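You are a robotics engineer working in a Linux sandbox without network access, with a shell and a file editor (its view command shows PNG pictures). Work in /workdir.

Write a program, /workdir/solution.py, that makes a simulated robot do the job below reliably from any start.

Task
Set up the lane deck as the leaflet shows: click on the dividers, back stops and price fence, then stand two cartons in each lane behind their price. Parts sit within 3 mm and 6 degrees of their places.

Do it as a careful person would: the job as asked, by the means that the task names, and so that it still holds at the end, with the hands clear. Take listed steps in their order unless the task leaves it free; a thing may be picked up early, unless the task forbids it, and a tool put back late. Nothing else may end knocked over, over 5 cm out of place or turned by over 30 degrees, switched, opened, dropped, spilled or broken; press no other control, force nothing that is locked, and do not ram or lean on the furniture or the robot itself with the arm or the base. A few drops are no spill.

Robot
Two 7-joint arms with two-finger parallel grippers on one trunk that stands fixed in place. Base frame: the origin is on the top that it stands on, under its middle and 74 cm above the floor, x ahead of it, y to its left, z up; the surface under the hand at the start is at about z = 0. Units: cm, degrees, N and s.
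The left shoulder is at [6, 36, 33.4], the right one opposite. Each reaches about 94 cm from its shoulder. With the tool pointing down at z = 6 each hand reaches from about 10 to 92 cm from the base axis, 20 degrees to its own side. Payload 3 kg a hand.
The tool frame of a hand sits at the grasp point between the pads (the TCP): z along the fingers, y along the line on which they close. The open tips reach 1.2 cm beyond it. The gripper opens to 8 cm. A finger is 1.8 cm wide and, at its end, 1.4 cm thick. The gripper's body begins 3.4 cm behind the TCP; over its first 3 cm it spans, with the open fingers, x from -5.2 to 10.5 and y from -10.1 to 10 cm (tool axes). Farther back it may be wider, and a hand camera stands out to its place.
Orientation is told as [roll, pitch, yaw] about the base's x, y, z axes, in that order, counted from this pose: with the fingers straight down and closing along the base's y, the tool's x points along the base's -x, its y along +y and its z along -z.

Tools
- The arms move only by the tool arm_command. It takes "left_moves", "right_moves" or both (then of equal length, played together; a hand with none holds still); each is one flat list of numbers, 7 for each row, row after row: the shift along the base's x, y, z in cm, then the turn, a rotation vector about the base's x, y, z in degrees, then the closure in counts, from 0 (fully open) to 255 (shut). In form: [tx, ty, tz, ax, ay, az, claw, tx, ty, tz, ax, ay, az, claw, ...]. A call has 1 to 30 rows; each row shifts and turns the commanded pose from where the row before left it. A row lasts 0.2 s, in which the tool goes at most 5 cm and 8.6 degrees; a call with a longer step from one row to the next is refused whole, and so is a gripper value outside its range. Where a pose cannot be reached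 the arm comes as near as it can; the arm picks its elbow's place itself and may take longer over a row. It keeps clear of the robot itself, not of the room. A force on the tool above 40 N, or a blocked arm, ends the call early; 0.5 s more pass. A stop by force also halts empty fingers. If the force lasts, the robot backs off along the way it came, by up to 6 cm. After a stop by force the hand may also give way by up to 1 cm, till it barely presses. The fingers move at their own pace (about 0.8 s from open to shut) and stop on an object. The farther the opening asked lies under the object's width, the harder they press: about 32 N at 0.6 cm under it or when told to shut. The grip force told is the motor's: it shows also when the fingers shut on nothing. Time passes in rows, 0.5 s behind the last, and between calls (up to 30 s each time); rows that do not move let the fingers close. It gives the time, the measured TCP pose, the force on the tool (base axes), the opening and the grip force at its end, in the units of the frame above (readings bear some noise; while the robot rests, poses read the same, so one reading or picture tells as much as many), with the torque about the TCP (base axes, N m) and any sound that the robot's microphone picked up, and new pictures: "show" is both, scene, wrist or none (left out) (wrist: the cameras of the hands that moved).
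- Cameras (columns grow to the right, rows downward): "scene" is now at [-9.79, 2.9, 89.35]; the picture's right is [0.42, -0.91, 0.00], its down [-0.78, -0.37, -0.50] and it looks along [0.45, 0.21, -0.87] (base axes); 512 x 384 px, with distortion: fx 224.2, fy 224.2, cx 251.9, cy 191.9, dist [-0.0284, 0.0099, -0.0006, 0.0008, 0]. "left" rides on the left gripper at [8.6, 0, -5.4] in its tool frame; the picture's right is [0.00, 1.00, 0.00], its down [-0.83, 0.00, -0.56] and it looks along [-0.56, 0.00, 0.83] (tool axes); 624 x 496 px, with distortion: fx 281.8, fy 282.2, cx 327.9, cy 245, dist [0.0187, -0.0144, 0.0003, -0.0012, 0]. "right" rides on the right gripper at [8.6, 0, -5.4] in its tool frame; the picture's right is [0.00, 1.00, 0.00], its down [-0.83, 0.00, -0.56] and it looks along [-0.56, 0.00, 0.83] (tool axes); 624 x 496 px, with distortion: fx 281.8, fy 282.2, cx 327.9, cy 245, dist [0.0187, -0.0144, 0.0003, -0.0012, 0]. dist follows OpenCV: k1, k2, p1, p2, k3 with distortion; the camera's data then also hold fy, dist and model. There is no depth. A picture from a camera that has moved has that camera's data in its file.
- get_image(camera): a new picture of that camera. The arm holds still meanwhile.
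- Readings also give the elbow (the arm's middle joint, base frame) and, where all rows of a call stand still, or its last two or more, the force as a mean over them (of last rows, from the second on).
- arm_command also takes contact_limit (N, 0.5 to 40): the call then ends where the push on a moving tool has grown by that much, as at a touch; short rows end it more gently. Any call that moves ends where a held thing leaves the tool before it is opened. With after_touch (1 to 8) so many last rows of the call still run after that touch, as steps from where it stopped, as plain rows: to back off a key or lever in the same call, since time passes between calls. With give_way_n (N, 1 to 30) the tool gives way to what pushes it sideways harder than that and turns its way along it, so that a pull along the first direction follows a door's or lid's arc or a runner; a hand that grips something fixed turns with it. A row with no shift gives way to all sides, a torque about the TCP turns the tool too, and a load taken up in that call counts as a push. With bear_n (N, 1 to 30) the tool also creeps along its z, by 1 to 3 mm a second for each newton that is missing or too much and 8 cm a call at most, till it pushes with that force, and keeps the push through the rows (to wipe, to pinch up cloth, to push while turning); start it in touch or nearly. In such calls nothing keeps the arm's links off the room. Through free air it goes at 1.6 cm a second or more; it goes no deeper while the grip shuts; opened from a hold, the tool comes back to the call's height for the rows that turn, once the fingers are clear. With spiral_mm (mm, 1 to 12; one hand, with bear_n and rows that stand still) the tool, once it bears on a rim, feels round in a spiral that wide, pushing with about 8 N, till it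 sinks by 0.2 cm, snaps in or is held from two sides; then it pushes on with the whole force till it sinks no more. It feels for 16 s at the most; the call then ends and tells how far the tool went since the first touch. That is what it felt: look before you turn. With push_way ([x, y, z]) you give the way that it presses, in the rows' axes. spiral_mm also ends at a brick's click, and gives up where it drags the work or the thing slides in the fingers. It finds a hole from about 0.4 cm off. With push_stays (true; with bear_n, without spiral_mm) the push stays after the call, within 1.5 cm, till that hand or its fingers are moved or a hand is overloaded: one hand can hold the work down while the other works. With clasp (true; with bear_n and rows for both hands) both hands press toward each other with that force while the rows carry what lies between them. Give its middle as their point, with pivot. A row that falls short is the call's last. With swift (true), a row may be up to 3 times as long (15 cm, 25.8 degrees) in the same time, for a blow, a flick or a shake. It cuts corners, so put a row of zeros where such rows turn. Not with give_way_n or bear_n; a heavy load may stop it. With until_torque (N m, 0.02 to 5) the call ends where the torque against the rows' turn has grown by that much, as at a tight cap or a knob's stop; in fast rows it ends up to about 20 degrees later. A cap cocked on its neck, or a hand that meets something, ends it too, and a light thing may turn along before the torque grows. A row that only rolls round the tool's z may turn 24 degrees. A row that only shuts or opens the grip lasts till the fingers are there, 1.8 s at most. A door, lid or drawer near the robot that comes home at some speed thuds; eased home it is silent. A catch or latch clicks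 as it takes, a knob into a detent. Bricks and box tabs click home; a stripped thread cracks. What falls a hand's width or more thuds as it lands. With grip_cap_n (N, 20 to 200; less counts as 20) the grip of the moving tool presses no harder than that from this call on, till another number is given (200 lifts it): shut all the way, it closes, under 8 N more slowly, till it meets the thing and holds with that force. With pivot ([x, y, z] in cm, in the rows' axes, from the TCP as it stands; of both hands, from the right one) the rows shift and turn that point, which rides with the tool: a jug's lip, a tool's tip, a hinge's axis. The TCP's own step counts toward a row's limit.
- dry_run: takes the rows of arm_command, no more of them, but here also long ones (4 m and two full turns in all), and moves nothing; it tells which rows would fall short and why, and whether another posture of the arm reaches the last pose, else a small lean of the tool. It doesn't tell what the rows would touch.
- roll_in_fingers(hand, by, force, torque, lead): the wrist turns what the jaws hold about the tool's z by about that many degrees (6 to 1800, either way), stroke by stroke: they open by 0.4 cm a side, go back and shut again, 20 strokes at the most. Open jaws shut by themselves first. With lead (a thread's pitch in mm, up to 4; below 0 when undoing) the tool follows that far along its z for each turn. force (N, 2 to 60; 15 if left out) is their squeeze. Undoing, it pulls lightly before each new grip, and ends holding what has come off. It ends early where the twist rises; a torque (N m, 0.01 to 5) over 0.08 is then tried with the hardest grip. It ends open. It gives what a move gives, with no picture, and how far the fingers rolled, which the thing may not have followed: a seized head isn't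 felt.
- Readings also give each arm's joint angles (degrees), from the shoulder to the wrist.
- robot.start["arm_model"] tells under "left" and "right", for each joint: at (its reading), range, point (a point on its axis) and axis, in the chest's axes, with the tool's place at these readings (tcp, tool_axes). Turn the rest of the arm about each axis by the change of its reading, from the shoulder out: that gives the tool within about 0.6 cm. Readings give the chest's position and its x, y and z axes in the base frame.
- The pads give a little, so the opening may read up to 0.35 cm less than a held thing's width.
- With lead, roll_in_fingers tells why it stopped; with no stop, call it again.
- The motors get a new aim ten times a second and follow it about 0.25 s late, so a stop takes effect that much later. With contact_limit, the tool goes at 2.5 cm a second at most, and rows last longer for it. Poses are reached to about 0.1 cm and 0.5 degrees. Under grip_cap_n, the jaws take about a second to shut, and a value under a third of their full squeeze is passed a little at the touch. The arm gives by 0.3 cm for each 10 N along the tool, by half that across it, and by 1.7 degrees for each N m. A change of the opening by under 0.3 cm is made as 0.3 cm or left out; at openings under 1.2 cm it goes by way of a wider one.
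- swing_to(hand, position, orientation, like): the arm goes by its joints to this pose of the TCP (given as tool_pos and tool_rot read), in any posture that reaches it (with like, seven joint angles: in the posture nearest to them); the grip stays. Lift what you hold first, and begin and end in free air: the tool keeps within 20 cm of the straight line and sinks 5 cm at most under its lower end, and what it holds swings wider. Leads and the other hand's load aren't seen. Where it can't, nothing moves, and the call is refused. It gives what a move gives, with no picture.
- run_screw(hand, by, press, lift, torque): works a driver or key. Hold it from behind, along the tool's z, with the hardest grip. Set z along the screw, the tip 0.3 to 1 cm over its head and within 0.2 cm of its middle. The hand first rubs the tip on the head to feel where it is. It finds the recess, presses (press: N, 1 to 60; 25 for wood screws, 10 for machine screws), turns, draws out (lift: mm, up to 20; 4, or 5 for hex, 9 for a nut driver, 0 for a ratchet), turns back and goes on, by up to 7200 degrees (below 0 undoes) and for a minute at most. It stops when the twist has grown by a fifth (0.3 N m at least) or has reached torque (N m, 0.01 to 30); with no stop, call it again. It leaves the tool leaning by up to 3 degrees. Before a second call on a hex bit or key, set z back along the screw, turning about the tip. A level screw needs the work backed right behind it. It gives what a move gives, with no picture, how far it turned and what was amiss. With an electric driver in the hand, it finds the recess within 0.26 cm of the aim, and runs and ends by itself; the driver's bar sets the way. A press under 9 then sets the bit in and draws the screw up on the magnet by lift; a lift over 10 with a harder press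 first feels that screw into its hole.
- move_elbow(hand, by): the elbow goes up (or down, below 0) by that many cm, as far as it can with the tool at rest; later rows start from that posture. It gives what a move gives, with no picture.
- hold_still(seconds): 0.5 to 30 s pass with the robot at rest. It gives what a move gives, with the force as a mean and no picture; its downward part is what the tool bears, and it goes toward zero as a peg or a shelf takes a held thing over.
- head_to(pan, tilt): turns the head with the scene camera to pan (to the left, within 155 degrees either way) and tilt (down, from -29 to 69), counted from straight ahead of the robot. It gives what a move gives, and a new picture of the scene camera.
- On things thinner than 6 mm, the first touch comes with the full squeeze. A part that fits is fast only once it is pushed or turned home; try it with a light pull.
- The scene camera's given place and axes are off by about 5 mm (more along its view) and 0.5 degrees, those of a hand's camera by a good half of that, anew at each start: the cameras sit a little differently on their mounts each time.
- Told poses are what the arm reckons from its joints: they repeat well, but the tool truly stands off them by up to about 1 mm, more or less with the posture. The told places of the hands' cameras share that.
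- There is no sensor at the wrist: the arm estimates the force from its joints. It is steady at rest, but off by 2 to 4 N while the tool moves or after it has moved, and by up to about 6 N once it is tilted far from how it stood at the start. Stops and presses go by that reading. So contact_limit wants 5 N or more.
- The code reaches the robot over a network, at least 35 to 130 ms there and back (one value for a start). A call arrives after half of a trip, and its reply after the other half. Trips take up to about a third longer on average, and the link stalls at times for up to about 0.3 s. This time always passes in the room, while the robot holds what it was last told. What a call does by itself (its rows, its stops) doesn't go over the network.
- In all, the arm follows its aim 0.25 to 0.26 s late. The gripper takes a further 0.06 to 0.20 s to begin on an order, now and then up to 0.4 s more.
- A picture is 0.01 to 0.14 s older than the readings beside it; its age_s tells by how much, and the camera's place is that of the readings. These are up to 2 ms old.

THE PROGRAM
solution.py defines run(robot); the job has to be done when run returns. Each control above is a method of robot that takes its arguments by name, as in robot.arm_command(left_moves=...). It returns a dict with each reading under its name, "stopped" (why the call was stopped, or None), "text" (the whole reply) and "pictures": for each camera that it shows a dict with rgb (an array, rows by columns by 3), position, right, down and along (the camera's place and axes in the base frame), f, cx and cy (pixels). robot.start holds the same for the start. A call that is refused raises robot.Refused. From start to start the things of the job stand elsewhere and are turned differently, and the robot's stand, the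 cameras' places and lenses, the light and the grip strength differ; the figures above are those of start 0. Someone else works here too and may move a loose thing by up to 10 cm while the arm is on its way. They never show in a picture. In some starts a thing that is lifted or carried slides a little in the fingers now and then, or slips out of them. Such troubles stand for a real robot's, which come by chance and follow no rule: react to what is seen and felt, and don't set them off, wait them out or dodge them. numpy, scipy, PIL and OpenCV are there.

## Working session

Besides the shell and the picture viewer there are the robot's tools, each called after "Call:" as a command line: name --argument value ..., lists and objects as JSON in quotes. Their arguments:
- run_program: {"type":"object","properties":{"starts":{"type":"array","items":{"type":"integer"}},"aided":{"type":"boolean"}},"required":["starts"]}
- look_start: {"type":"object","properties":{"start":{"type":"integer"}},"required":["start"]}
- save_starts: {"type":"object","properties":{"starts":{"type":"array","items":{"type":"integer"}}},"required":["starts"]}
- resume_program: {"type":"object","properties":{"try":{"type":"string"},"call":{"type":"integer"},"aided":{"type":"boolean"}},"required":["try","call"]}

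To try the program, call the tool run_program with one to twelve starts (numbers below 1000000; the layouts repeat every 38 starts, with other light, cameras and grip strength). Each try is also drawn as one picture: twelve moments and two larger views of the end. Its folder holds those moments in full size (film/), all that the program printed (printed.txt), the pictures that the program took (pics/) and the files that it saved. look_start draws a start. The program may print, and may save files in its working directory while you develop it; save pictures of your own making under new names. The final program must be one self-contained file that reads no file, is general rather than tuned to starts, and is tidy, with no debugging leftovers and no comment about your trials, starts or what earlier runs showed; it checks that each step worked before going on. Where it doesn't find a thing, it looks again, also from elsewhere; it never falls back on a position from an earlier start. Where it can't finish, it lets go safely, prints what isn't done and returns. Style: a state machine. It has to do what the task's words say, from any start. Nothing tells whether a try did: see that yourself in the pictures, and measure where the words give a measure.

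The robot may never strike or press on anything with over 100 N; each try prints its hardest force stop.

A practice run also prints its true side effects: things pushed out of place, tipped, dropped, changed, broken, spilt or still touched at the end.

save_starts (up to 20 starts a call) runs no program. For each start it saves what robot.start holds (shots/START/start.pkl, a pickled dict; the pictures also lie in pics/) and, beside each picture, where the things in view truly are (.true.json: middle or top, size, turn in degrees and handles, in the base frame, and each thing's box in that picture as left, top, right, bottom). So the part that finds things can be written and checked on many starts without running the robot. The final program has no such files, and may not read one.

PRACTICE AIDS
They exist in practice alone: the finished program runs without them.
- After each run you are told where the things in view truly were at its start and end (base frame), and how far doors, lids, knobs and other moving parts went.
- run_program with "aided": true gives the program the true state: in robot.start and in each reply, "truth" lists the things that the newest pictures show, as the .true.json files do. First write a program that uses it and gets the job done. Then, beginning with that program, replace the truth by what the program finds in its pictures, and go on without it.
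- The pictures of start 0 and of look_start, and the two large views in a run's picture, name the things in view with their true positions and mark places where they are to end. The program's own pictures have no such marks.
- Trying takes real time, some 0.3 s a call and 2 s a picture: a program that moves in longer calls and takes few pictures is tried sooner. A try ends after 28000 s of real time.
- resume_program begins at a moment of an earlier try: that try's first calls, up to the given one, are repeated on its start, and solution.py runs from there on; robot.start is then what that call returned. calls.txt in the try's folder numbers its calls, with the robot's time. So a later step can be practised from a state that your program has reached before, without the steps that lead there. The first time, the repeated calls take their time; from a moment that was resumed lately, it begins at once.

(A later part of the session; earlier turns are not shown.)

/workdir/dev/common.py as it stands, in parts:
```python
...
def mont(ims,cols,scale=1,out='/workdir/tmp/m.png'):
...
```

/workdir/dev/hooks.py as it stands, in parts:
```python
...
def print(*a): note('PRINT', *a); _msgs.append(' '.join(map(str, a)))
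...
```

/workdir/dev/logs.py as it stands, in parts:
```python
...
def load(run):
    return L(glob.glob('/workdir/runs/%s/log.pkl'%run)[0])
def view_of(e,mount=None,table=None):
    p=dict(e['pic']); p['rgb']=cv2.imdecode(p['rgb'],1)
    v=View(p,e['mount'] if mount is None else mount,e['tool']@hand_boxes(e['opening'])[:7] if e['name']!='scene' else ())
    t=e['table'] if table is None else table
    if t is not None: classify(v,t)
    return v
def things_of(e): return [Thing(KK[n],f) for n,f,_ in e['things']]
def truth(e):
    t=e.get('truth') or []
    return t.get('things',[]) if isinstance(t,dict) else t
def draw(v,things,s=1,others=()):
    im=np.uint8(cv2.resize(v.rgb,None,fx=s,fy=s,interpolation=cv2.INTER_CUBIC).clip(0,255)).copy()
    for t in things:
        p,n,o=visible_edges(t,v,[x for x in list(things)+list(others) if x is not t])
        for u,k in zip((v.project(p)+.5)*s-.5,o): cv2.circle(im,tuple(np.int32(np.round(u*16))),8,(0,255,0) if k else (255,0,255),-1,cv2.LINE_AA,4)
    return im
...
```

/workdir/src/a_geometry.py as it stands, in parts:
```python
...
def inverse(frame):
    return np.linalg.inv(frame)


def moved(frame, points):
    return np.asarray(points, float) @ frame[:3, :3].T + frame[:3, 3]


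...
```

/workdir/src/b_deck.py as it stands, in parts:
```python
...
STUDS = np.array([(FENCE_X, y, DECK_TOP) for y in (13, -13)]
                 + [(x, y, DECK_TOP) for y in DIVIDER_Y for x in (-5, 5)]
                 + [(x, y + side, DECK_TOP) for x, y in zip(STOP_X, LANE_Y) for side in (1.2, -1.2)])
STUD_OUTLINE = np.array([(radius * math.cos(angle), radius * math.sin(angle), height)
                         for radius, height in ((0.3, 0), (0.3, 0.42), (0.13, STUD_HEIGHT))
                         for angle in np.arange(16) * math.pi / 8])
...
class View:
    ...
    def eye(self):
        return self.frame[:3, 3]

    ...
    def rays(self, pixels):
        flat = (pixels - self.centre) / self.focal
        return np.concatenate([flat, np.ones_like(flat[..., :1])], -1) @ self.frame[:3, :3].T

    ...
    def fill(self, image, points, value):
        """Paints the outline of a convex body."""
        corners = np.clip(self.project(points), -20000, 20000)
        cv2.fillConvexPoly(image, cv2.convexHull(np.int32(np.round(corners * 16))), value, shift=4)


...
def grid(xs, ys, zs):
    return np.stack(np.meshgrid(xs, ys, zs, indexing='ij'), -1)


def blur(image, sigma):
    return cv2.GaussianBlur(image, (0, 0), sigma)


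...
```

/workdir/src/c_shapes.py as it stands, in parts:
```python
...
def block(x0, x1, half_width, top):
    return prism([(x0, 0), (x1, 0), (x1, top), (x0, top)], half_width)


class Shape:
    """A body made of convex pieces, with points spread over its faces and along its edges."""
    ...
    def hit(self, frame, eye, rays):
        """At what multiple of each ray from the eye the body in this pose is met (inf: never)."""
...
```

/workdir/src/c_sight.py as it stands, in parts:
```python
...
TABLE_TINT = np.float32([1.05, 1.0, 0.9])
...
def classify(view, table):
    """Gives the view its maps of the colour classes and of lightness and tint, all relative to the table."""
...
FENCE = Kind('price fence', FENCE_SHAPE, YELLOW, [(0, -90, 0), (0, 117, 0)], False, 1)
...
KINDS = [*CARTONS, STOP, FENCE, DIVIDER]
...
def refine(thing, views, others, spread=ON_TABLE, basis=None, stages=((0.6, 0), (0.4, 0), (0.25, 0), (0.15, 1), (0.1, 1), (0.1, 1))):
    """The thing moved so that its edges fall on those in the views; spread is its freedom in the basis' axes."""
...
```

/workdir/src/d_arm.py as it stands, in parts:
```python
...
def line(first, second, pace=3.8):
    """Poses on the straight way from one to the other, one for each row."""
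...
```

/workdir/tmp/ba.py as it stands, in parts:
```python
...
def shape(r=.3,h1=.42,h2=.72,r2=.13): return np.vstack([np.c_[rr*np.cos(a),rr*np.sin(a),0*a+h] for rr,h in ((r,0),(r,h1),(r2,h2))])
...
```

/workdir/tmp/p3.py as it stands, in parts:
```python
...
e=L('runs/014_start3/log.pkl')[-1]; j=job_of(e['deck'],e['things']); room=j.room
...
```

```bash
cd /workdir && for s in 3 2 4; do echo == $s; grep -E "PRINT|STOPPED|REFUSED|dry_run|TEXT" runs/015_start$s/notes.txt | cut -c1-230 | awk '!seen[substr($0,10,60)]++' | head -14; done
```

```text
== 3
  #117 arm_c right rows=3 t=166.2 [33.37, -4.08, 5.05] [2.0, 0.0, 0.1] F [1.5, 0.0, -1.6] w 0.23 q [0, 24, 39, 148, -48, 18, 84] HEARD snap STOPPED stopped in row 3 (right hand): it sank and bears again, or is held from two sides;
    TEXT right joints allow a turn about the tool's z of: [120.0, -310.0] | the right tool went since the first touch: [-0.03, -0.16, -0.11] | heard: snap | stopped in row 3 (right hand): it sank and bears again, or is held from t
    TEXT left joints allow a turn about the tool's z of: [160.0, -140.0] | the left tool went since the first touch: [-0.32, 0.15, -0.1]
PRINT the fence had to be drawn from the leaflet
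  #305 arm_c right rows=14 t=410.6 [47.14, -27.34, 15.8] [0.3, -0.3, 0.3] F [0.3, -1.7, -2.2] w 1.25 q [-23, -4, 36, 153, 5, 30, 8] STOPPED stopped in row 7 (right hand): the held thing left the tool; the commanded pose is now the
    TEXT right joints allow a turn about the tool's z of: [110.0, -210.0] | stopped in row 7 (right hand): the held thing left the tool; the commanded pose is now the measured one
PRINT flush block carton: it slipped from the fingers
    TEXT left hand out of reach, approached as far as the arm can: row 5 (row 5: the arm would meet the other arm; short by 2.3 cm and 4.0 degrees) | left joints allow a turn about the tool's z of: [100.0, 0.0]
PRINT moth ball carton: the grip missed it
  #344 dry_run left hand would fall short: row 1 (row 1: the arm would meet the other arm; short by 2.0 cm and 0.0 degrees; another posture of the arm reaches the last pose)
  #345 dry_run right hand would fall short: row 16, 17 (row 16: the arm would meet the other arm; short by 0.3 cm and 0.0 degrees; no clear posture reaches the last pose from here; it does with the tool turned by [0.0, 15.0, 0.0] 
  #349 dry_run right hand would fall short: row 16 (row 16: the arm would meet the other arm; short by 3.2 cm and 3.0 degrees; no clear posture reaches the last pose from here; it does with the tool turned by [4.0, 14.0, 0.0] degr
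  #351 dry_run right hand would fall short: row 12, 13, 14, 15, 16 (row 12: the arm would meet the other arm; short by 2.3 cm and 3.0 degrees; no clear posture reaches the last pose from here)
PRINT a air freshener carton is no longer where it was
== 2
  #139 dry_run right hand would fall short: row 7, 8, 9, 10, 11, 12 (row 7: the arm would meet the other arm; short by 2.8 cm and 1.0 degrees; another posture of the arm reaches the last pose)
  #140 dry_run right hand would fall short: row 9, 10 (row 9: the arm would meet the other arm; short by 2.8 cm and 1.0 degrees; another posture of the arm reaches the last pose)
  #141 dry_run right hand would fall short: row 7, 8, 9, 10, 11, 12, 13 (row 7: the arm would meet the other arm; short by 2.9 cm and 1.0 degrees; another posture of the arm reaches the last pose)
  #143 dry_run right hand would fall short: row 10 (row 10: the arm would meet the other arm; short by 3.7 cm and 2.0 degrees; another posture of the arm reaches the last pose)
  #145 dry_run right hand would fall short: row 10, 11 (row 10: the arm would meet the other arm; short by 0.9 cm and 0.0 degrees; no clear posture reaches the last pose from here; it does with the tool turned by [14.0, -2.0, -4.0
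PRINT divider: the hand did not get there
  #160 dry_run right hand would fall short: row 16, 17, 18, 19, 20 (row 16: the arm would meet the other arm; short by 5.1 cm and 8.0 degrees; another posture of the arm reaches the last pose)
  #161 dry_run right hand would fall short: row 20, 21, 22, 23, 24, 25 (row 20: the arm would meet the other arm; short by 1.3 cm and 2.0 degrees; another posture of the arm reaches the last pose)
  #165 dry_run right hand would fall short: row 30 (row 30: the arm would meet the other arm; short by 2.8 cm and 5.0 degrees; no clear posture reaches the last pose from here; it does with the tool turned by [14.0, -2.0, -4.0] de
  #215 dry_run right hand would fall short: row 22 (row 22: the arm would meet the other arm; short by 3.1 cm and 5.0 degrees; another posture of the arm reaches the last pose)
  #216 dry_run right hand would fall short: row 17 (row 17: the arm would meet the other arm; short by 3.1 cm and 5.0 degrees; another posture of the arm reaches the last pose)
  #292 dry_run right hand would fall short: row 20, 21, 22, 23, 24 (row 20: the arm would meet the other arm; short by 1.3 cm and 2.0 degrees; another posture of the arm reaches the last pose)
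  #443 dry_run right hand would fall short: row 22, 24 (row 22: the arm would meet the other arm; short by 3.1 cm and 5.0 degrees; another posture of the arm reaches the last pose)
  #447 dry_run right hand would fall short: row 24 (row 24: the arm would meet the other arm; short by 1.0 cm and 0.0 degrees; another posture of the arm reaches the last pose)
== 4
  #97 arm_c right rows=25 t=129.0 [27.01, 6.19, 6.17] [0.0, 0.0, 84.8] F [-1.4, 0.6, -1.7] w 0.0 q [56, 19, 6, 142, -6, 19, -17] STOPPED stopped in row 14 (right hand): the held thing left the tool; the commanded pose is now the m
    TEXT right joints allow a turn about the tool's z of: [180.0, -230.0] | stopped in row 14 (right hand): the held thing left the tool; the commanded pose is now the measured one
PRINT divider: it slipped from the fingers
PRINT divider: the grip missed it
  #155 arm_c right rows=3 t=200.9 [33.39, -4.04, 4.5] [0.0, 0.3, 0.2] F [-0.8, -0.8, -0.1] w 0.25 q [55, 18, -4, 151, 7, 12, 44] HEARD snap STOPPED stopped in row 3 (right hand): it sank and bears again, or is held from two sides;
    TEXT right joints allow a turn about the tool's z of: [120.0, -310.0] | the right tool went since the first touch: [0.08, -0.08, -0.53] | heard: snap | stopped in row 3 (right hand): it sank and bears again, or is held from tw
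  #159 dry_run right hand would fall short: row 12, 13, 14 (row 12: the arm would meet the other arm; short by 0.9 cm and 4.0 degrees; another posture of the arm reaches the last pose)
  #161 dry_run right hand would fall short: row 12, 13 (row 12: the arm would meet the other arm; short by 1.2 cm and 0.0 degrees; no clear posture reaches the last pose from here; it does with the tool turned by [14.0, 0.0, 4.0] 
PRINT divider: the hand did not get there
PRINT no way to set the divider 1
PRINT not done: divider 1, back stop 4, back stop 3, back stop 2, back stop 1, price fence, rear flush block carton, rear moth ball carton, rear air freshener carton, rear rose soap carton, front flush block carton, front moth bal
```

View /workdir/runs/015_start4/film.png

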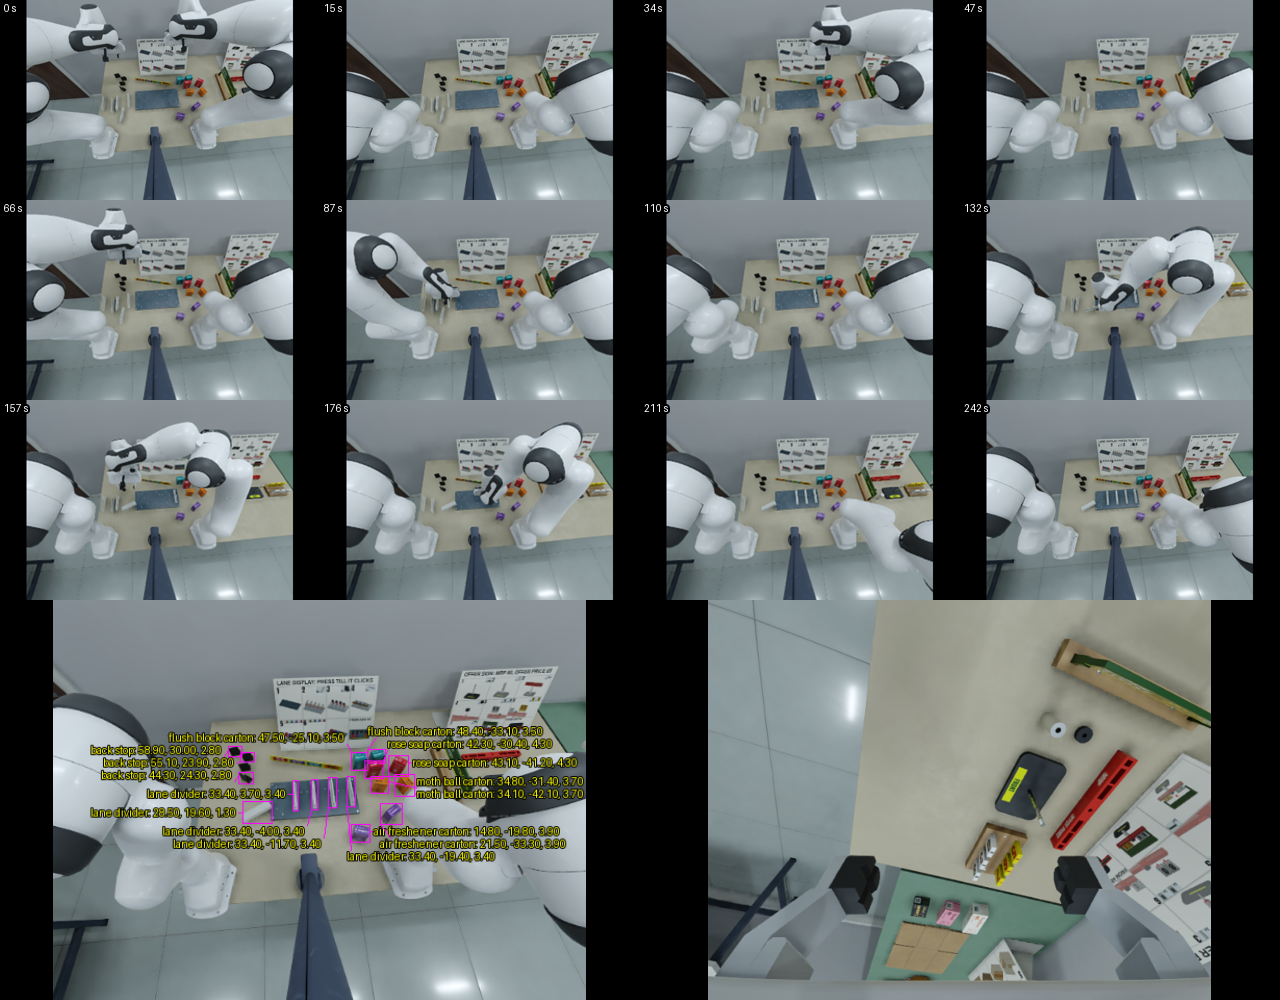

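```bash
cd /workdir && grep -n -B12 -A3 "held thing left" runs/015_start4/notes.txt | grep -v TEXT | cut -c1-170 | head -16; echo; grep -n -B12 -A3 "held thing left" runs/015_start3/notes.txt | grep -v TEXT | cut -c1-170 | head -16; grep -h "AIM" runs/015_start[34]/notes.txt | cut -c1-120 | awk '{print}' | grep -v "slide \[ *-\?0\. *-\?0\. *-\?0\. *-\?0\. *-\?0\. *-\?0\. *\]"; grep -h "TRUTH aim" runs/015_start[34]/notes.txt | cut -c1-120 | head -24
```

```text
84-  #90 arm_c right rows=30 t=118.4 [19.09, 6.26, 19.49] [0.1, -0.1, 136.2] F [-0.7, 0.2, -0.1] w 2.02 q [37, -6, 36, 147, 6, 38, -68]
85-  #91 arm_c right rows=9 t=121.2 [20.8, 24.22, 8.08] [0.0, 0.1, 170.8] F [0.0, 0.3, -0.1] w 2.02 q [54, 36, 23, 110, -23, 38, -80]
86-  #92 picture 24 right
87-    TRUTH approach divider off(tool) [-0.02 -0.03 -0.  ] tilt 0 yaw -99.0 mine 81.1 
88-   agree approach divider [20.7  24.02  2.  ] 0.95 1.00 
89-  #93 arm_c right rows=2 t=122.7 [20.71, 24.04, 6.06] [0.0, 0.1, 170.8] F [0.3, 0.9, 0.9] w 2.02 q [54, 38, 22, 110, -24, 36, -79]
90-  #94 arm_c right rows=6 t=124.5 [20.7, 24.0, 3.14] [0.0, 0.1, 170.8] F [-0.5, 0.3, -0.5] w 2.02 q [55, 42, 21, 109, -26, 33, -78]
91-STATE grip
92-  #95 arm_c right rows=1 t=125.4 [20.71, 23.99, 3.11] [0.0, 0.1, 170.8] F [-0.3, 0.4, -0.6] w 0.25 q [55, 42, 21, 109, -26, 33, -78]
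93-  #96 picture 25 right
94-    TRUTH grip divider off(tool) [-0.    0.02 -0.  ] tilt 0 yaw -99.0 mine 81.1 
95-STATE carry
96:  #97 arm_c right rows=25 t=129.0 [27.01, 6.19, 6.17] [0.0, 0.0, 84.8] F [-1.4, 0.6, -1.7] w 0.0 q [56, 19, 6, 142, -6, 19, -17] STOPPED stopped in row 14 (right hand)
98-STATE dropped
99-  #98 arm_c right rows=1 t=130.2 [27.02, 6.18, 6.17] [0.0, 0.0, 84.9] F [-1.0, 0.5, -1.3] w 1.4 q [56, 19, 6, 142, -6, 19, -17]
100-  #99 arm_c right rows=4 t=132.3 [27.04, 6.27, 11.17] [0.0, 0.0, 84.9] F [0.6, 0.1, -1.5] w 1.4 q [55, 11, 8, 143, -4, 26, -19]

517-STATE approach
518-  #299 arm_c right rows=20 t=403.2 [50.18, -31.82, 10.68] [0.3, -0.1, 5.3] F [0.5, -1.5, -2.4] w 6.79 q [-24, 10, 28, 148, -11, 24, 8]
519-  #300 picture 66 right
520-    TRUTH approach flush block carton off(tool) [-0.03  0.27  0.  ] tilt 0 yaw -87.0 mine -84.6 
521-   agree approach flush block carton [ 50.21 -31.56   3.5 ] 0.57 1.00 
522-  #301 arm_c right rows=3 t=404.8 [50.18, -31.59, 8.63] [0.1, 0.0, 0.4] F [1.4, -0.1, 0.3] w 6.79 q [-24, 14, 27, 147, -17, 21, 17]
523-  #302 arm_c right rows=6 t=406.6 [50.23, -31.52, 5.74] [0.1, 0.0, 0.5] F [0.1, 0.1, -0.1] w 6.79 q [-20, 19, 22, 146, -23, 18, 22]
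524-STATE grip
525-  #303 arm_c right rows=1 t=408.3 [50.24, -31.51, 5.72] [0.1, 0.0, 0.5] F [0.3, 0.2, 0.3] w 5.5 q [-20, 19, 22, 146, -23, 17, 22]
526-  #304 picture 67 right
527-    TRUTH grip flush block carton off(tool) [ 0.01  0.06 -0.  ] tilt 0 yaw -87.0 mine -89.5 
528-STATE carry
529:  #305 arm_c right rows=14 t=410.6 [47.14, -27.34, 15.8] [0.3, -0.3, 0.3] F [0.3, -1.7, -2.2] w 1.25 q [-23, -4, 36, 153, 5, 30, 8] STOPPED stopped in row 7 (right ha
531-STATE dropped
532-  #306 arm_c right rows=1 t=412.0 [47.13, -27.32, 15.8] [0.3, -0.3, 0.3] F [0.5, -1.7, -1.9] w 6.2 q [-23, -4, 36, 153, 5, 30, 8]
533-  #307 arm_c right rows=4 t=413.4 [47.11, -27.32, 20.8] [0.3, -0.4, 0.3] F [-0.2, -0.2, -1.8] w 6.2 q [-21, -12, 34, 151, 11, 40, 3]
    TRUTH aim divider off(tool) [-0.18  0.02 -0.07] tilt 0 yaw 90.0 mine 90.5 
    TRUTH aim divider off(tool) [-0.04  0.    0.  ] tilt 0 yaw -90.0 mine 89.8 
    TRUTH aim divider off(tool) [ 0.01  0.04 -0.02] tilt 0 yaw -90.0 mine 89.7 
    TRUTH aim divider off(tool) [ 0.04  0.03 -0.02] tilt 0 yaw -90.0 mine 90.0 
    TRUTH aim divider off(tool) [0.03 0.11 0.02] tilt 0 yaw -90.0 mine 89.9 
    TRUTH aim back stop off(tool) [-0.   -0.02 -0.01] tilt 1 yaw -90.0 mine -90.0 
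    TRUTH aim back stop off(tool) [-7.74 -1.06  2.21] tilt 0 yaw -90.0 mine -90.1 FAR
    TRUTH aim back stop off(tool) [-0.05 -0.02 -0.02] tilt 0 yaw -89.0 mine -89.8 
    TRUTH aim back stop off(tool) [ 0.04 -0.04 -0.04] tilt 0 yaw -90.0 mine -89.9 
    TRUTH aim flush block carton off(tool) [ 0.12 -0.1   0.03] tilt 0 yaw -89.0 mine 90.0 
    TRUTH aim flush block carton off(tool) [ 0.19  0.01 -0.04] tilt 0 yaw -90.0 mine 90.1 
    TRUTH aim flush block carton off(tool) [ 0.24  0.03 -0.1 ] tilt 1 yaw 135.0 mine -44.8 
    TRUTH aim flush block carton off(tool) [ 0.11 -0.05 -0.04] tilt 0 yaw 89.0 mine -90.2 
    TRUTH aim moth ball carton off(tool) [-0.06 -0.08  0.04] tilt 0 yaw -90.0 mine 90.2 
    TRUTH aim air freshener carton off(tool) [0.27 0.03 0.01] tilt 0 yaw 86.0 mine -90.0 
    TRUTH aim rose soap carton off(tool) [ 0.02 -0.05  0.06] tilt 0 yaw 92.0 mine 90.0 
    TRUTH aim divider off(tool) [0.03 0.01 0.03] tilt 0 yaw 90.0 mine 90.1 
    TRUTH aim divider off(tool) [-0.06  0.04 -0.  ] tilt 0 yaw -90.0 mine 90.1 
    TRUTH aim divider off(tool) [0.11 0.03 0.02] tilt 0 yaw 91.0 mine 90.1 
    TRUTH aim divider off(tool) [-0.07 -0.03 -0.01] tilt 1 yaw -90.0 mine 89.9 
```

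```bash
cd /workdir && cat > tmp/v1.py <<'E'
from dev.logs import *
ims=[]
for r in ('015_start4','015_start3'):
    log=load(r); k=[i for i,e in enumerate(log) if e['name']=='search_near'][:6]; print(r,k)
    if r[-1]=='3': k=k[3:]
    ims+=[view_of(log[i]).rgb for i in k[:2]]
    print([o for o in truth(log[k[0]]) if o['tilt']>3])
mont(ims,2)
E
python3 -m tmp.v1
```

```text
015_start4 [26, 27, 28, 30, 31, 32]
[{'name': 'lane divider', 'centre': [25.1, 15.9, 3.1], 'size': [1.6, 12.4, 4.0], 'yaw': -170.0, 'tilt': 10, 'foot_top_z': [0.0, 6.2]}]
015_start3 [56, 57, 58, 68, 69, 70]
[]
```

View /workdir/tmp/m.png

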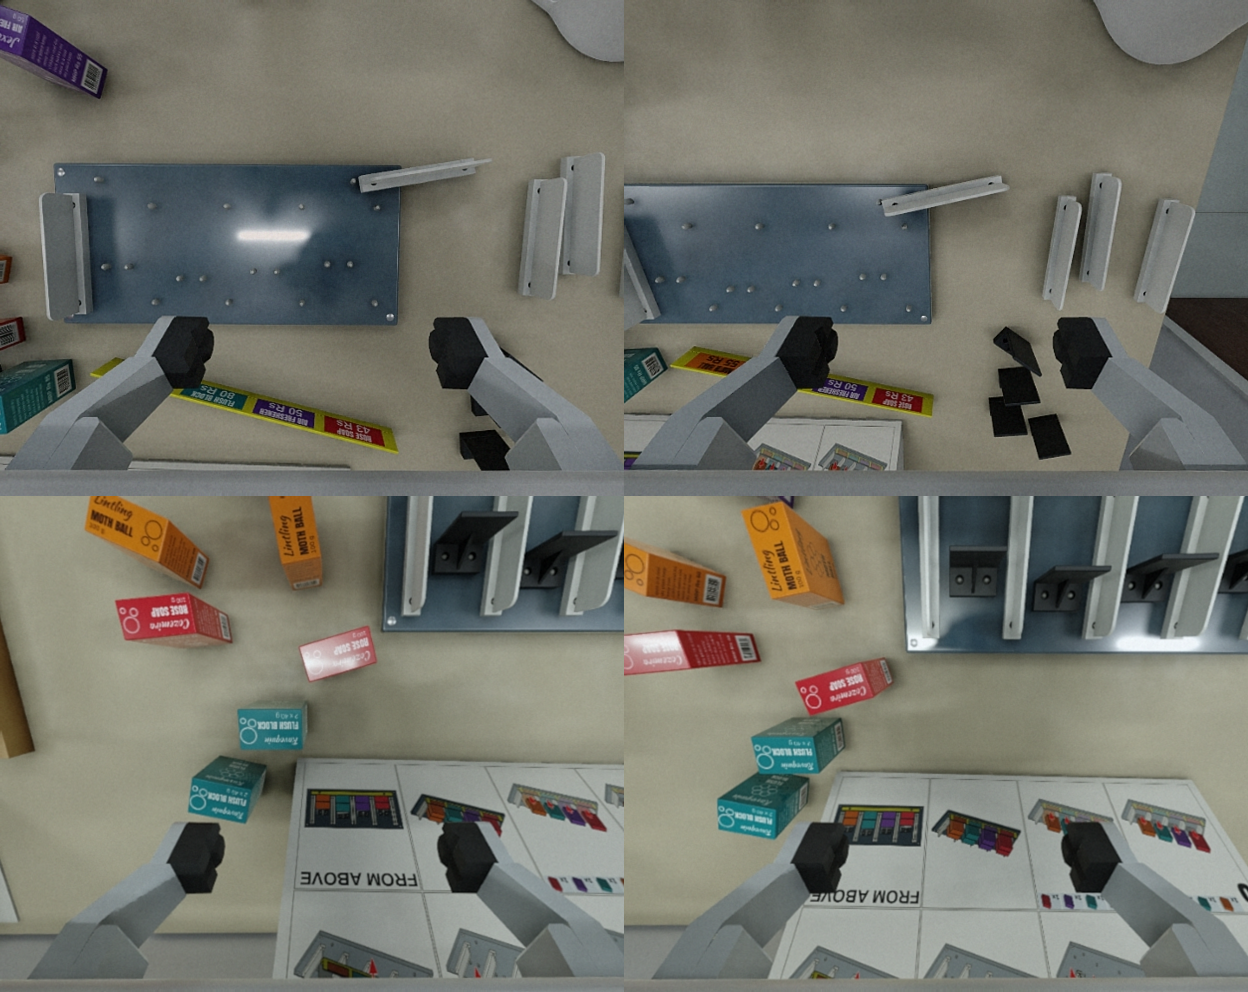

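```bash
cd /workdir && sed -n '534,760p' runs/015_start3/notes.txt | grep -E "STATE|PRINT|PLAN|TRUTH|agree approach|AIM|TEXT" | grep -vE "STATE (grip|carry|aim|release|choose|approach)" | cut -c1-150 | head -60; cat > tmp/v1.py <<'E'
from dev.logs import *
ims=[]
log=load('015_start3'); k=[i for i,e in enumerate(log) if e['name']=='approach' and i>=66][:8]; print(k)
for i in [k[0],k[3],k[4],k[5]]:
    e=log[i]; v=view_of(e); T=things_of(e); t=T[e['move'][0]]; O=[o for o in T if o is not t]
    s=refine(t,[v],O); ims.append(draw(v,[s],1,O))
mont(ims,2)
E
python3 -m tmp.v1
```

```text
PRINT flush block carton: it slipped from the fingers
STATE search_near
  PLAN Move right flush block carton [ 49.5  -32.38   3.5 ] -> rear flush block carton [32.45 -7.88  1.4 ] grip [0.  0.  5.7] 5.5 z [ 0.  0. -1.] cost
    TRUTH approach flush block carton off(tool) [-0.1  -0.02 -0.  ] tilt 0 yaw -90.0 mine 90.7 
   agree approach flush block carton [ 49.64 -32.39   3.5 ] 0.60 1.00 
    TRUTH grip flush block carton off(tool) [ 0.04 -0.01 -0.  ] tilt 0 yaw -90.0 mine 89.0 
    TRUTH aim flush block carton off(tool) [ 0.12 -0.1   0.03] tilt 0 yaw -89.0 mine 90.0 
  AIM flush block carton slide [0. 0. 0. 0. 0. 0.] deck [0. 0. 0. 0. 0. 0.]
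STATE stand
  PLAN Move left moth ball carton [ 33.97 -29.83   3.7 ] -> rear moth ball carton [ 31.55 -15.58   1.4 ] grip [0.  0.  7.4] 3.0 z [ 0.  0. -1.] cost 2
    TEXT left hand out of reach, approached as far as the arm can: row 5 (row 5: the arm would meet the other arm; short by 2.3 cm and 4.0 degrees) | 
    TRUTH approach moth ball carton off(tool) [ 0.03 -0.02 -0.  ] tilt 0 yaw -170.0 mine 9.7 
   agree approach moth ball carton [ 34.05 -29.78   3.7 ] 0.90 1.00 
    TEXT left hand out of reach, approached as far as the arm can: row 1 (row 1: the arm would meet the other arm; short by 0.8 cm and 1.0 degrees) | 
    TEXT left hand out of reach, approached as far as the arm can: row 1 (row 1: the arm would meet the other arm; short by 0.3 cm and 0.0 degrees) | 
    TEXT left hand out of reach, approached as far as the arm can: row 1 (row 1: the arm would meet the other arm; short by 1.2 cm and 0.0 degrees) | 
PRINT moth ball carton: the grip missed it
STATE search_near
PRINT a air freshener carton is no longer where it was
STATE search_table
PRINT a flush block carton is no longer where it was
PRINT 1 flush block carton not found
  PLAN Move right flush block carton [ 56.33 -37.49   3.5 ] -> rear flush block carton [32.45 -7.88  1.4 ] grip [0. 0. 7.] 3.6 z [ 0.  0. -1.] cost 3.
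    TRUTH approach flush block carton off(tool) [-0.1  -0.06 -0.  ] tilt 0 yaw -103.0 mine 77.9 
   agree approach flush block carton [ 56.25 -37.25   3.5 ] 0.50 1.00 
PRINT flush block carton: it is not where it was seen
STATE search_near
PRINT a rose soap carton is no longer where it was
[66, 71, 74, 90, 106, 110, 113, 116]
```

View /workdir/tmp/m.png

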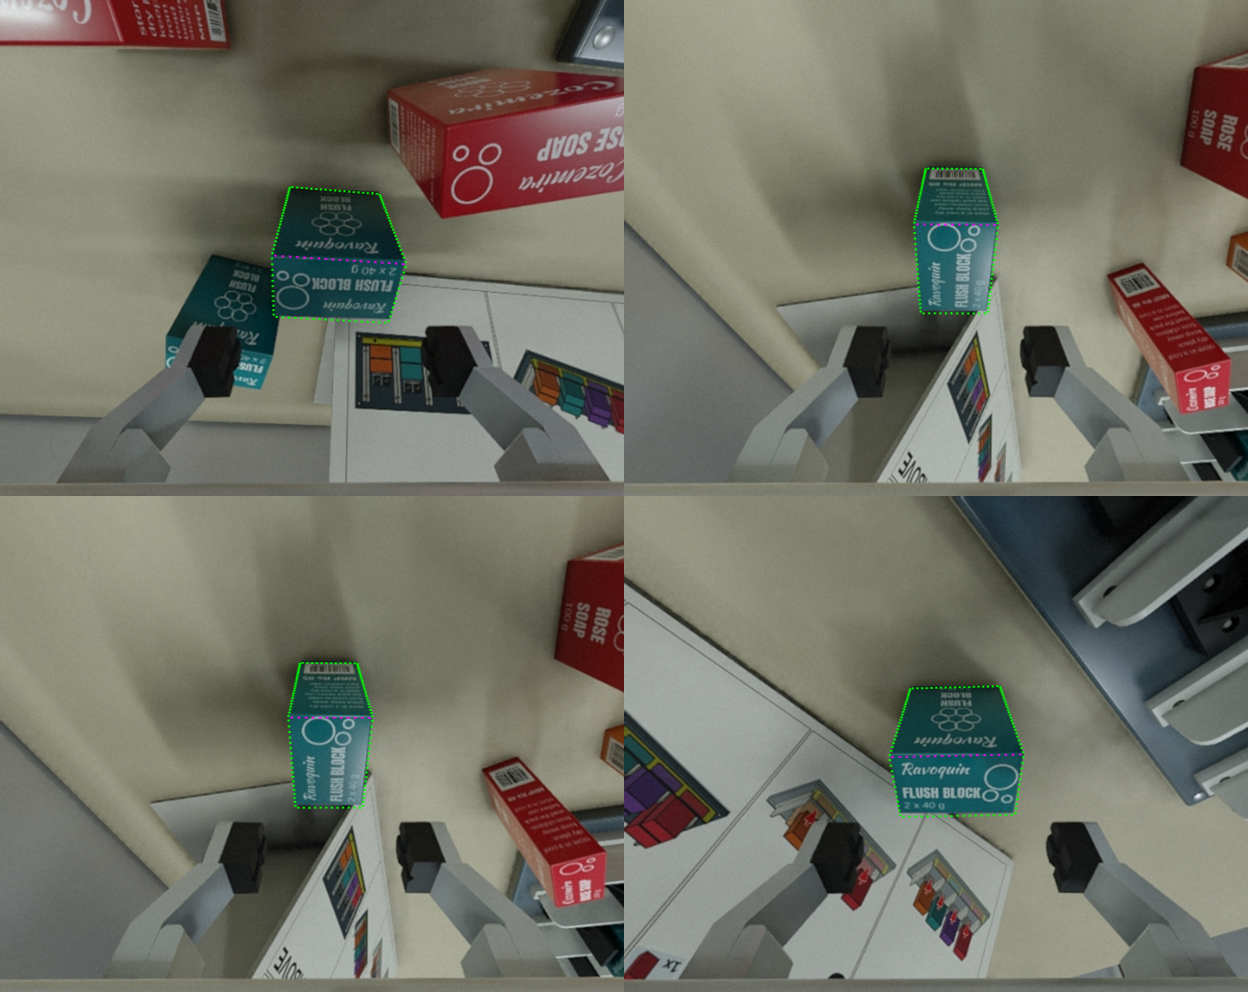

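```bash
cd /workdir && cat > tmp/v1.py <<'E'
from dev.logs import *
ims=[]
log=load('015_start3')
for i in [66,90,69]:
    e=log[i]; v=view_of(e); ims+=[v.rgb,cls(v)]; print(e['arm'],e['table'])
v=view_of(log[66]); 
for p in ((340,220),(385,310),(290,275),(220,280)):
    c=v.rgb[p[1]-2:p[1]+3,p[0]-2:p[0]+3].mean((0,1)); print(c,cv2.cvtColor(np.float32([[c/e['table']*TABLE_TINT]]),cv2.COLOR_RGB2HSV))
mont(ims,2,.6)
E
python3 -m tmp.v1
```

```text
right [145.   144.71 125.37]
right [145.   144.71 125.37]
right [145.   144.71 125.37]
[29.96 48.76 45.2 ] [[[173.76   0.36   0.34]]]
[33.62 77.94 81.07] [[[187.69   0.58   0.58]]]
[36.42 73.37 76.89] [[[189.35   0.52   0.55]]]
[ 8.89 37.84 38.08] [[[183.41   0.76   0.27]]]
```

View /workdir/tmp/m.png

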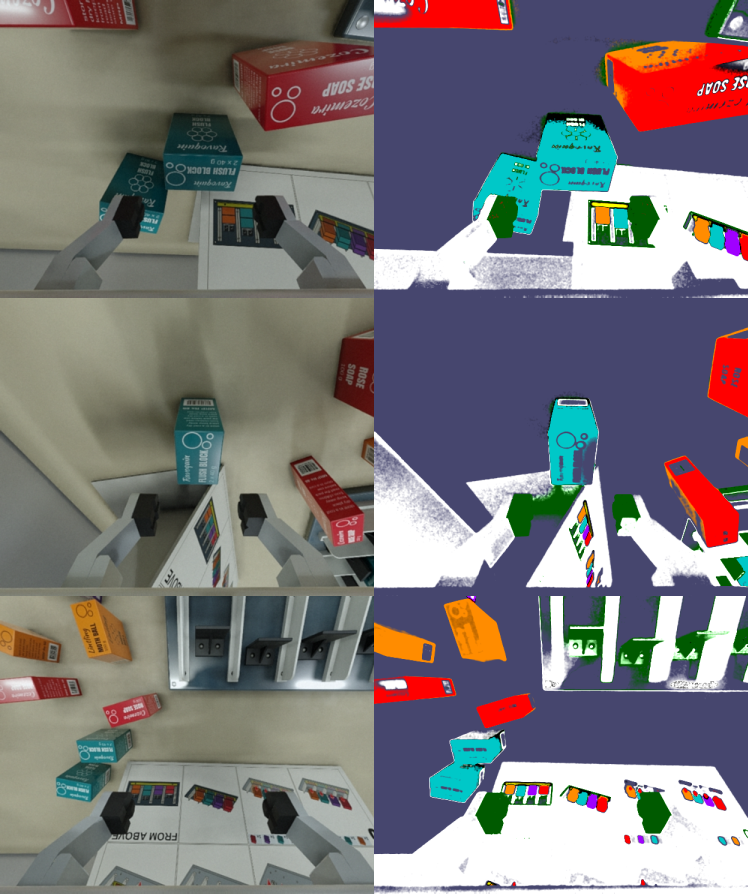

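```bash
cd /workdir && rm -f tmp/col.pkl tmp/colours.pkl && cat > dev/labels.py <<'E'
from dev.logs import *
def label_map(v,T,deck,skip=None):
    """pixel labels from the model: 0-6 parts, 7 table, 8 deck, -1 unknown"""
    H,W=v.rgb.shape[:2]; px=grid(np.arange(0,W,2),np.arange(0,H,2),[0])[:,:,0,:2].transpose(1,0,2); rays=v.rays(px)
    t=-v.eye[2]/np.minimum(rays[...,2],-1e-3); p=moved(inverse(deck),v.eye+rays*t[...,None])
    lab=np.where((p[...,0]>-22)&(p[...,0]<34)&(p[...,1]>-46)&(p[...,1]<44),7,-1); depth=t.copy()
    D=Shape(block(-9.3,7.4,17.8,1.4)); h=D.hit(deck,v.eye,rays); lab[h<depth]=8; depth=np.minimum(h,depth)
    for th in T:
        h=th.kind.shape.hit(th.frame,v.eye,rays); m=h<depth; lab[m]=th.kind.colour if th.kind in KINDS and th is not skip else -1; depth=np.minimum(h,depth)
        if th.kind is FENCE:
            q=moved(inverse(th.frame),v.eye+rays[m]*h[m][:,None]); l=lab[m]; l[(q[:,0]<-.75)]=-1; lab[m]=l
        if th.kind not in KINDS: lab[cv2.dilate(np.uint8(m),np.ones((15,15)))>0]=-1
    studs=np.zeros((H,W),np.float32)
    for s in STUDS: v.fill(studs,moved(deck,s+STUD_OUTLINE*1.3),1)
    lab[(studs[::2,::2]>0)&(lab==8)]=-1; lab[v.free[::2,::2]<1]=-1
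    k=np.ones((3,3)); f=np.float32(lab); lab[cv2.dilate(f,k)!=cv2.erode(f,k)]=-1
    return lab
E
cat > tmp/col.py <<'E'
from dev.labels import *
rng=np.random.default_rng(0); out=[]
for r,last in (('010_start1',70),('010_start14',999),('014_start2',999),('014_start3',999),('015_start2',40),('015_start3',72),('015_start4',26)):
    log=load(r); first=next(e for e in log if e['things'] and len(e['things'])>20); tab={e['arm']:e['table'] for e in log if e.get('table') is not None}; mnt={e['arm']:e['mount'] for e in log if e['name']!='scene'}; n=0
    for i,e in enumerate(log[:last]):
        if e['name'] in('scene','aim'): continue
        src=e if e['table'] is not None else first
        v=view_of(e,mnt[e['arm']],tab[e['arm']]); lab=label_map(v,things_of(src),src['deck']); rel=blur(v.rgb,.8)[::2,::2]/tab[e['arm']]; n+=1
        for c in range(9):
            x=rel[lab==c]; x=x[rng.permutation(len(x))[:min(400,len(x)//2)]]; out.append(np.c_[x,np.full(len(x),c),np.full(len(x),len(out)*0+hash(r)%97)])
    print(r,n,tab)
pickle.dump(np.float32(np.concatenate(out)),open('tmp/col.pkl','wb'))
E
python3 -m tmp.col; cat > tmp/colplot.py <<'E'
from dev.logs import *
D=L('tmp/col.pkl'); r,g,b=np.log(D[:,:3]+.04).T; light=np.log(D[:,:3].mean(1)+.04); blue=b-r; green=g-(r+b)/2
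P=np.array([(255,0,0),(160,0,255),(0,220,220),(255,140,0),(255,255,255),(0,255,0),(255,255,0),(200,150,150),(60,90,255)],float)
def plot(x,y,rx,ry,gx,gy):
    im=np.zeros((500,620,3))
    for c in range(9):
        m=D[:,3]==c; h=np.histogram2d(y[m],x[m],(500,620),(ry,rx))[0]/m.sum(); h=blur(h,1.5); im+=np.clip(np.sqrt(h*6000),0,1)[...,None]*P[c]*.8
    for t in np.arange(-30,30)*gx: cv2.line(im,(int((t-rx[0])/(rx[1]-rx[0])*620),0),(int((t-rx[0])/(rx[1]-rx[0])*620),500),(110,110,110) if t==0 else (45,45,45))
    for t in np.arange(-30,30)*gy: cv2.line(im,(0,int((t-ry[0])/(ry[1]-ry[0])*500)),(620,int((t-ry[0])/(ry[1]-ry[0])*500)),(110,110,110) if t==0 else (45,45,45))
    return im[::-1]
mont([plot(blue,green,(-2.5,1.6),(-1.1,.9),.5,.5),plot(blue,green,(-.5,.9),(-.35,.35),.1,.1),plot(blue,light,(-.5,.9),(-2.6,.9),.1,.5),plot(green,light,(-.35,.35),(-2.6,.9),.1,.5)],2)
E
python3 -m tmp.colplot
```

```text
010_start1 50 {'left': array([188.88, 178.54, 152.42], dtype=float32), 'right': array([154.78, 152.72, 133.64], dtype=float32)}
010_start14 87 {'left': array([174.43, 176.36, 160.75], dtype=float32), 'right': array([139.43, 143.27, 133.15], dtype=float32)}Traceback (most recent call last):
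  File "<frozen runpy>", line 203, in _run_module_as_main
  File "<frozen runpy>", line 88, in _run_code
  File "/workdir/tmp/col.py", line 8, in <module>
    v=view_of(e,mnt[e['arm']],tab[e['arm']]); lab=label_map(v,things_of(src),src['deck']); rel=blur(v.rgb,.8)[::2,::2]/tab[e['arm']]; n+=1
                              ~~~^^^^^^^^^^
KeyError: 'right'
Traceback (most recent call last):
  File "/workdir/tmp/colplot.py", line 2, in <module>
    D=L('tmp/col.pkl'); r,g,b=np.log(D[:,:3]+.04).T; light=np.log(D[:,:3].mean(1)+.04); blue=b-r; green=g-(r+b)/2
  File "/workdir/dev/common.py", line 5, in L
    def L(f): return pickle.load(open(f,'rb'))
                                 ~~~~^^^^^^^^
FileNotFoundError: [Errno 2] No such file or directory: 'tmp/col.pkl'
```

View /workdir/tmp/m.png

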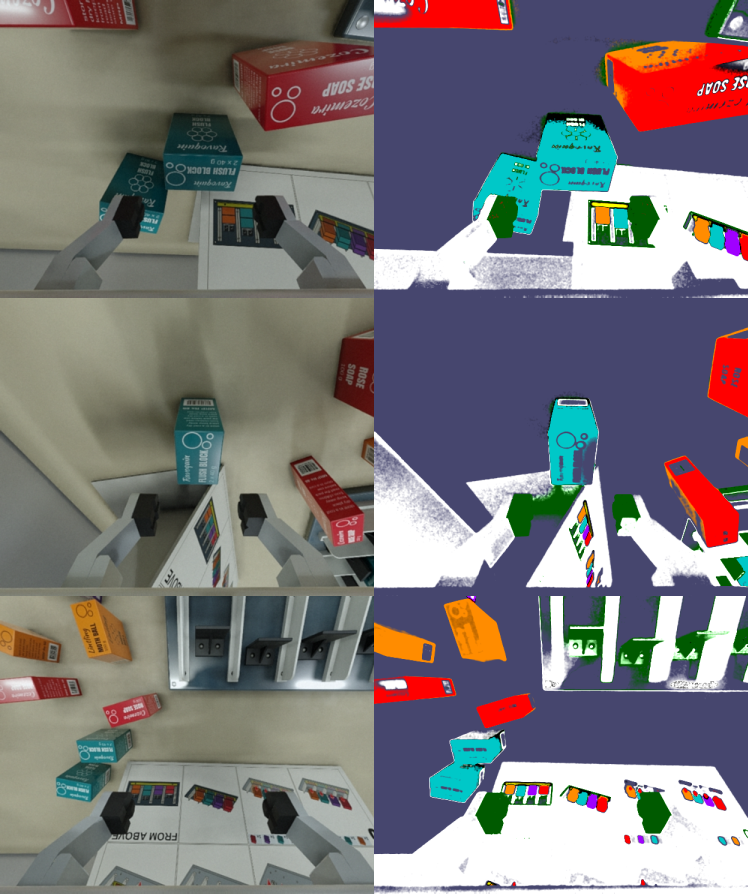

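```bash
cd /workdir && sed -i "s/if e\['name'\] in('scene','aim'): continue/if e['name'] in('scene','aim') or e['arm'] not in tab: continue/; s/print(r,n,tab)/print(r,n)/" tmp/col.py && python3 -m tmp.col | tr '\n' ' ' && python3 -m tmp.colplot
```

```text
010_start1 50 010_start14 87 014_start2 12 014_start3 44 015_start2 35 015_start3 61 015_start4 24 
```

View /workdir/tmp/m.png

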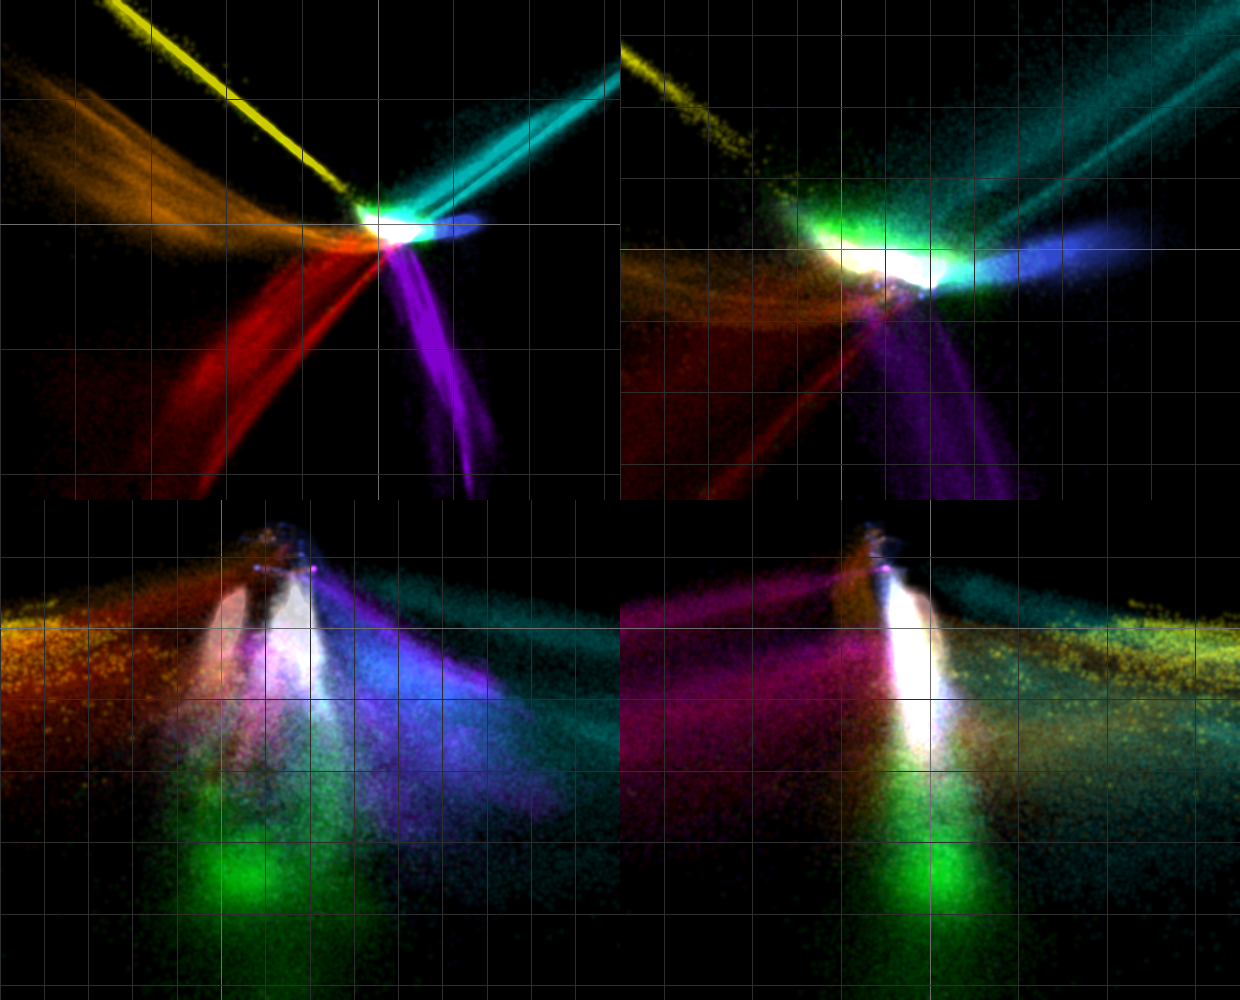

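```bash
cd /workdir && cat > tmp/gmm.py <<'E'
from dev.logs import *
D=L('tmp/col.pkl'); r,g,b=np.log(D[:,:3]+.04).T; F=np.c_[np.log(D[:,:3].mean(1)+.04),b-r,g-(r+b)/2].astype(float); C=D[:,3].astype(int)
rng=np.random.default_rng(1)
def logp(x,w,m,S):
    d=x[:,None]-m; P=np.linalg.inv(S); return np.log(w)-.5*np.log(np.linalg.det(S))-.5*np.einsum('nki,kij,nkj->nk',d,P,d,optimize=True)
def fit(x,k,diag=False):
    best=None
    for t in range(4):
        m=x[rng.choice(len(x),k)]; S=np.array([np.cov(x.T)]*k); w=np.ones(k)/k
        for it in range(40):
            l=logp(x,w,m,S); mx=l.max(1,keepdims=True); p=np.exp(l-mx); z=p.sum(1,keepdims=True)+np.exp(np.minimum(-6-mx,50)); p/=z
            n=p.sum(0); w=n/n.sum(); m=p.T@x/n[:,None]; d=x[:,None]-m; S=np.einsum('nk,nki,nkj->kij',p,d,d,optimize=True)/n[:,None,None]+np.diag([.08,.012,.008])**2
        s=np.mean(np.log(z)+mx)
        if best is None or s>best[0]: best=(s,w,m,S)
    return best[1:]
prior=np.array([.6,.6,.6,.6,1.5,1,.4,3,1.5])
def conf(P):
    return np.array([P[C==c].mean(0) for c in range(9)])
class V: pass
v=V(); v.rgb=np.float32(D[:len(D)//1000*1000,:3]).reshape(-1,1000,3)*100
import types; ob=blur; blur=lambda i,s:i
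classify.__globals__['blur']=blur; classify(v,np.float32([100]*3)); Cc=C[:len(D)//1000*1000]; P=v.classes.reshape(-1,8); print(np.array([P[Cc==c].mean(0) for c in range(9)]))
for K in ([2,2,2,2,2,2,1,2,2],[3,3,3,3,3,3,1,3,3]):
    M=[fit(F[C==c][rng.permutation((C==c).sum())[:8000]],K[c]) for c in range(9)]
    Lk=np.array([np.exp(logp(F,*m)).sum(1) for m in M]).T*prior; P=Lk/(Lk.sum(1,keepdims=True)+1e-3); P=np.c_[P[:,:7],P[:,7:].sum(1)]
    print(K); print(conf(P))
    pickle.dump((M,prior),open('tmp/gmm%d.pkl'%K[0],'wb'))
E
python3 -m tmp.gmm
```

```text
[[0.86 0.   0.   0.04 0.01 0.01 0.   0.09]
 [0.   0.79 0.   0.   0.09 0.01 0.   0.08]
 [0.   0.   0.79 0.   0.06 0.03 0.   0.09]
 [0.   0.   0.   0.88 0.02 0.01 0.   0.1 ]
 [0.   0.   0.   0.   0.96 0.04 0.   0.03]
 [0.   0.   0.   0.   0.06 0.97 0.   0.02]
 [0.   0.   0.   0.   0.   0.   0.79 0.  ]
 [0.   0.   0.   0.   0.   0.   0.   0.99]
 [0.   0.   0.   0.   0.07 0.11 0.   0.82]]
[2, 2, 2, 2, 2, 2, 1, 2, 2]
[[0.9  0.01 0.02 0.03 0.01 0.01 0.   0.01]
 [0.01 0.9  0.01 0.02 0.04 0.01 0.   0.02]
 [0.01 0.01 0.93 0.   0.02 0.   0.   0.02]
 [0.02 0.01 0.01 0.93 0.01 0.01 0.   0.02]
 [0.   0.   0.   0.   0.94 0.02 0.   0.03]
 [0.   0.   0.   0.   0.03 0.92 0.   0.05]
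 [0.   0.   0.   0.   0.   0.   0.99 0.  ]
 [0.   0.   0.   0.   0.   0.   0.   0.99]
 [0.   0.   0.   0.   0.05 0.03 0.   0.92]]
[3, 3, 3, 3, 3, 3, 1, 3, 3]
[[0.92 0.01 0.02 0.02 0.01 0.   0.   0.01]
 [0.03 0.9  0.01 0.01 0.03 0.01 0.   0.02]
 [0.01 0.01 0.94 0.   0.02 0.   0.   0.02]
 [0.03 0.   0.01 0.93 0.01 0.01 0.   0.02]
 [0.   0.   0.   0.   0.94 0.02 0.   0.03]
 [0.   0.   0.   0.   0.02 0.92 0.   0.05]
 [0.   0.   0.   0.   0.   0.   0.99 0.  ]
 [0.   0.   0.   0.   0.   0.   0.   0.99]
 [0.   0.   0.   0.   0.04 0.03 0.   0.93]]
```

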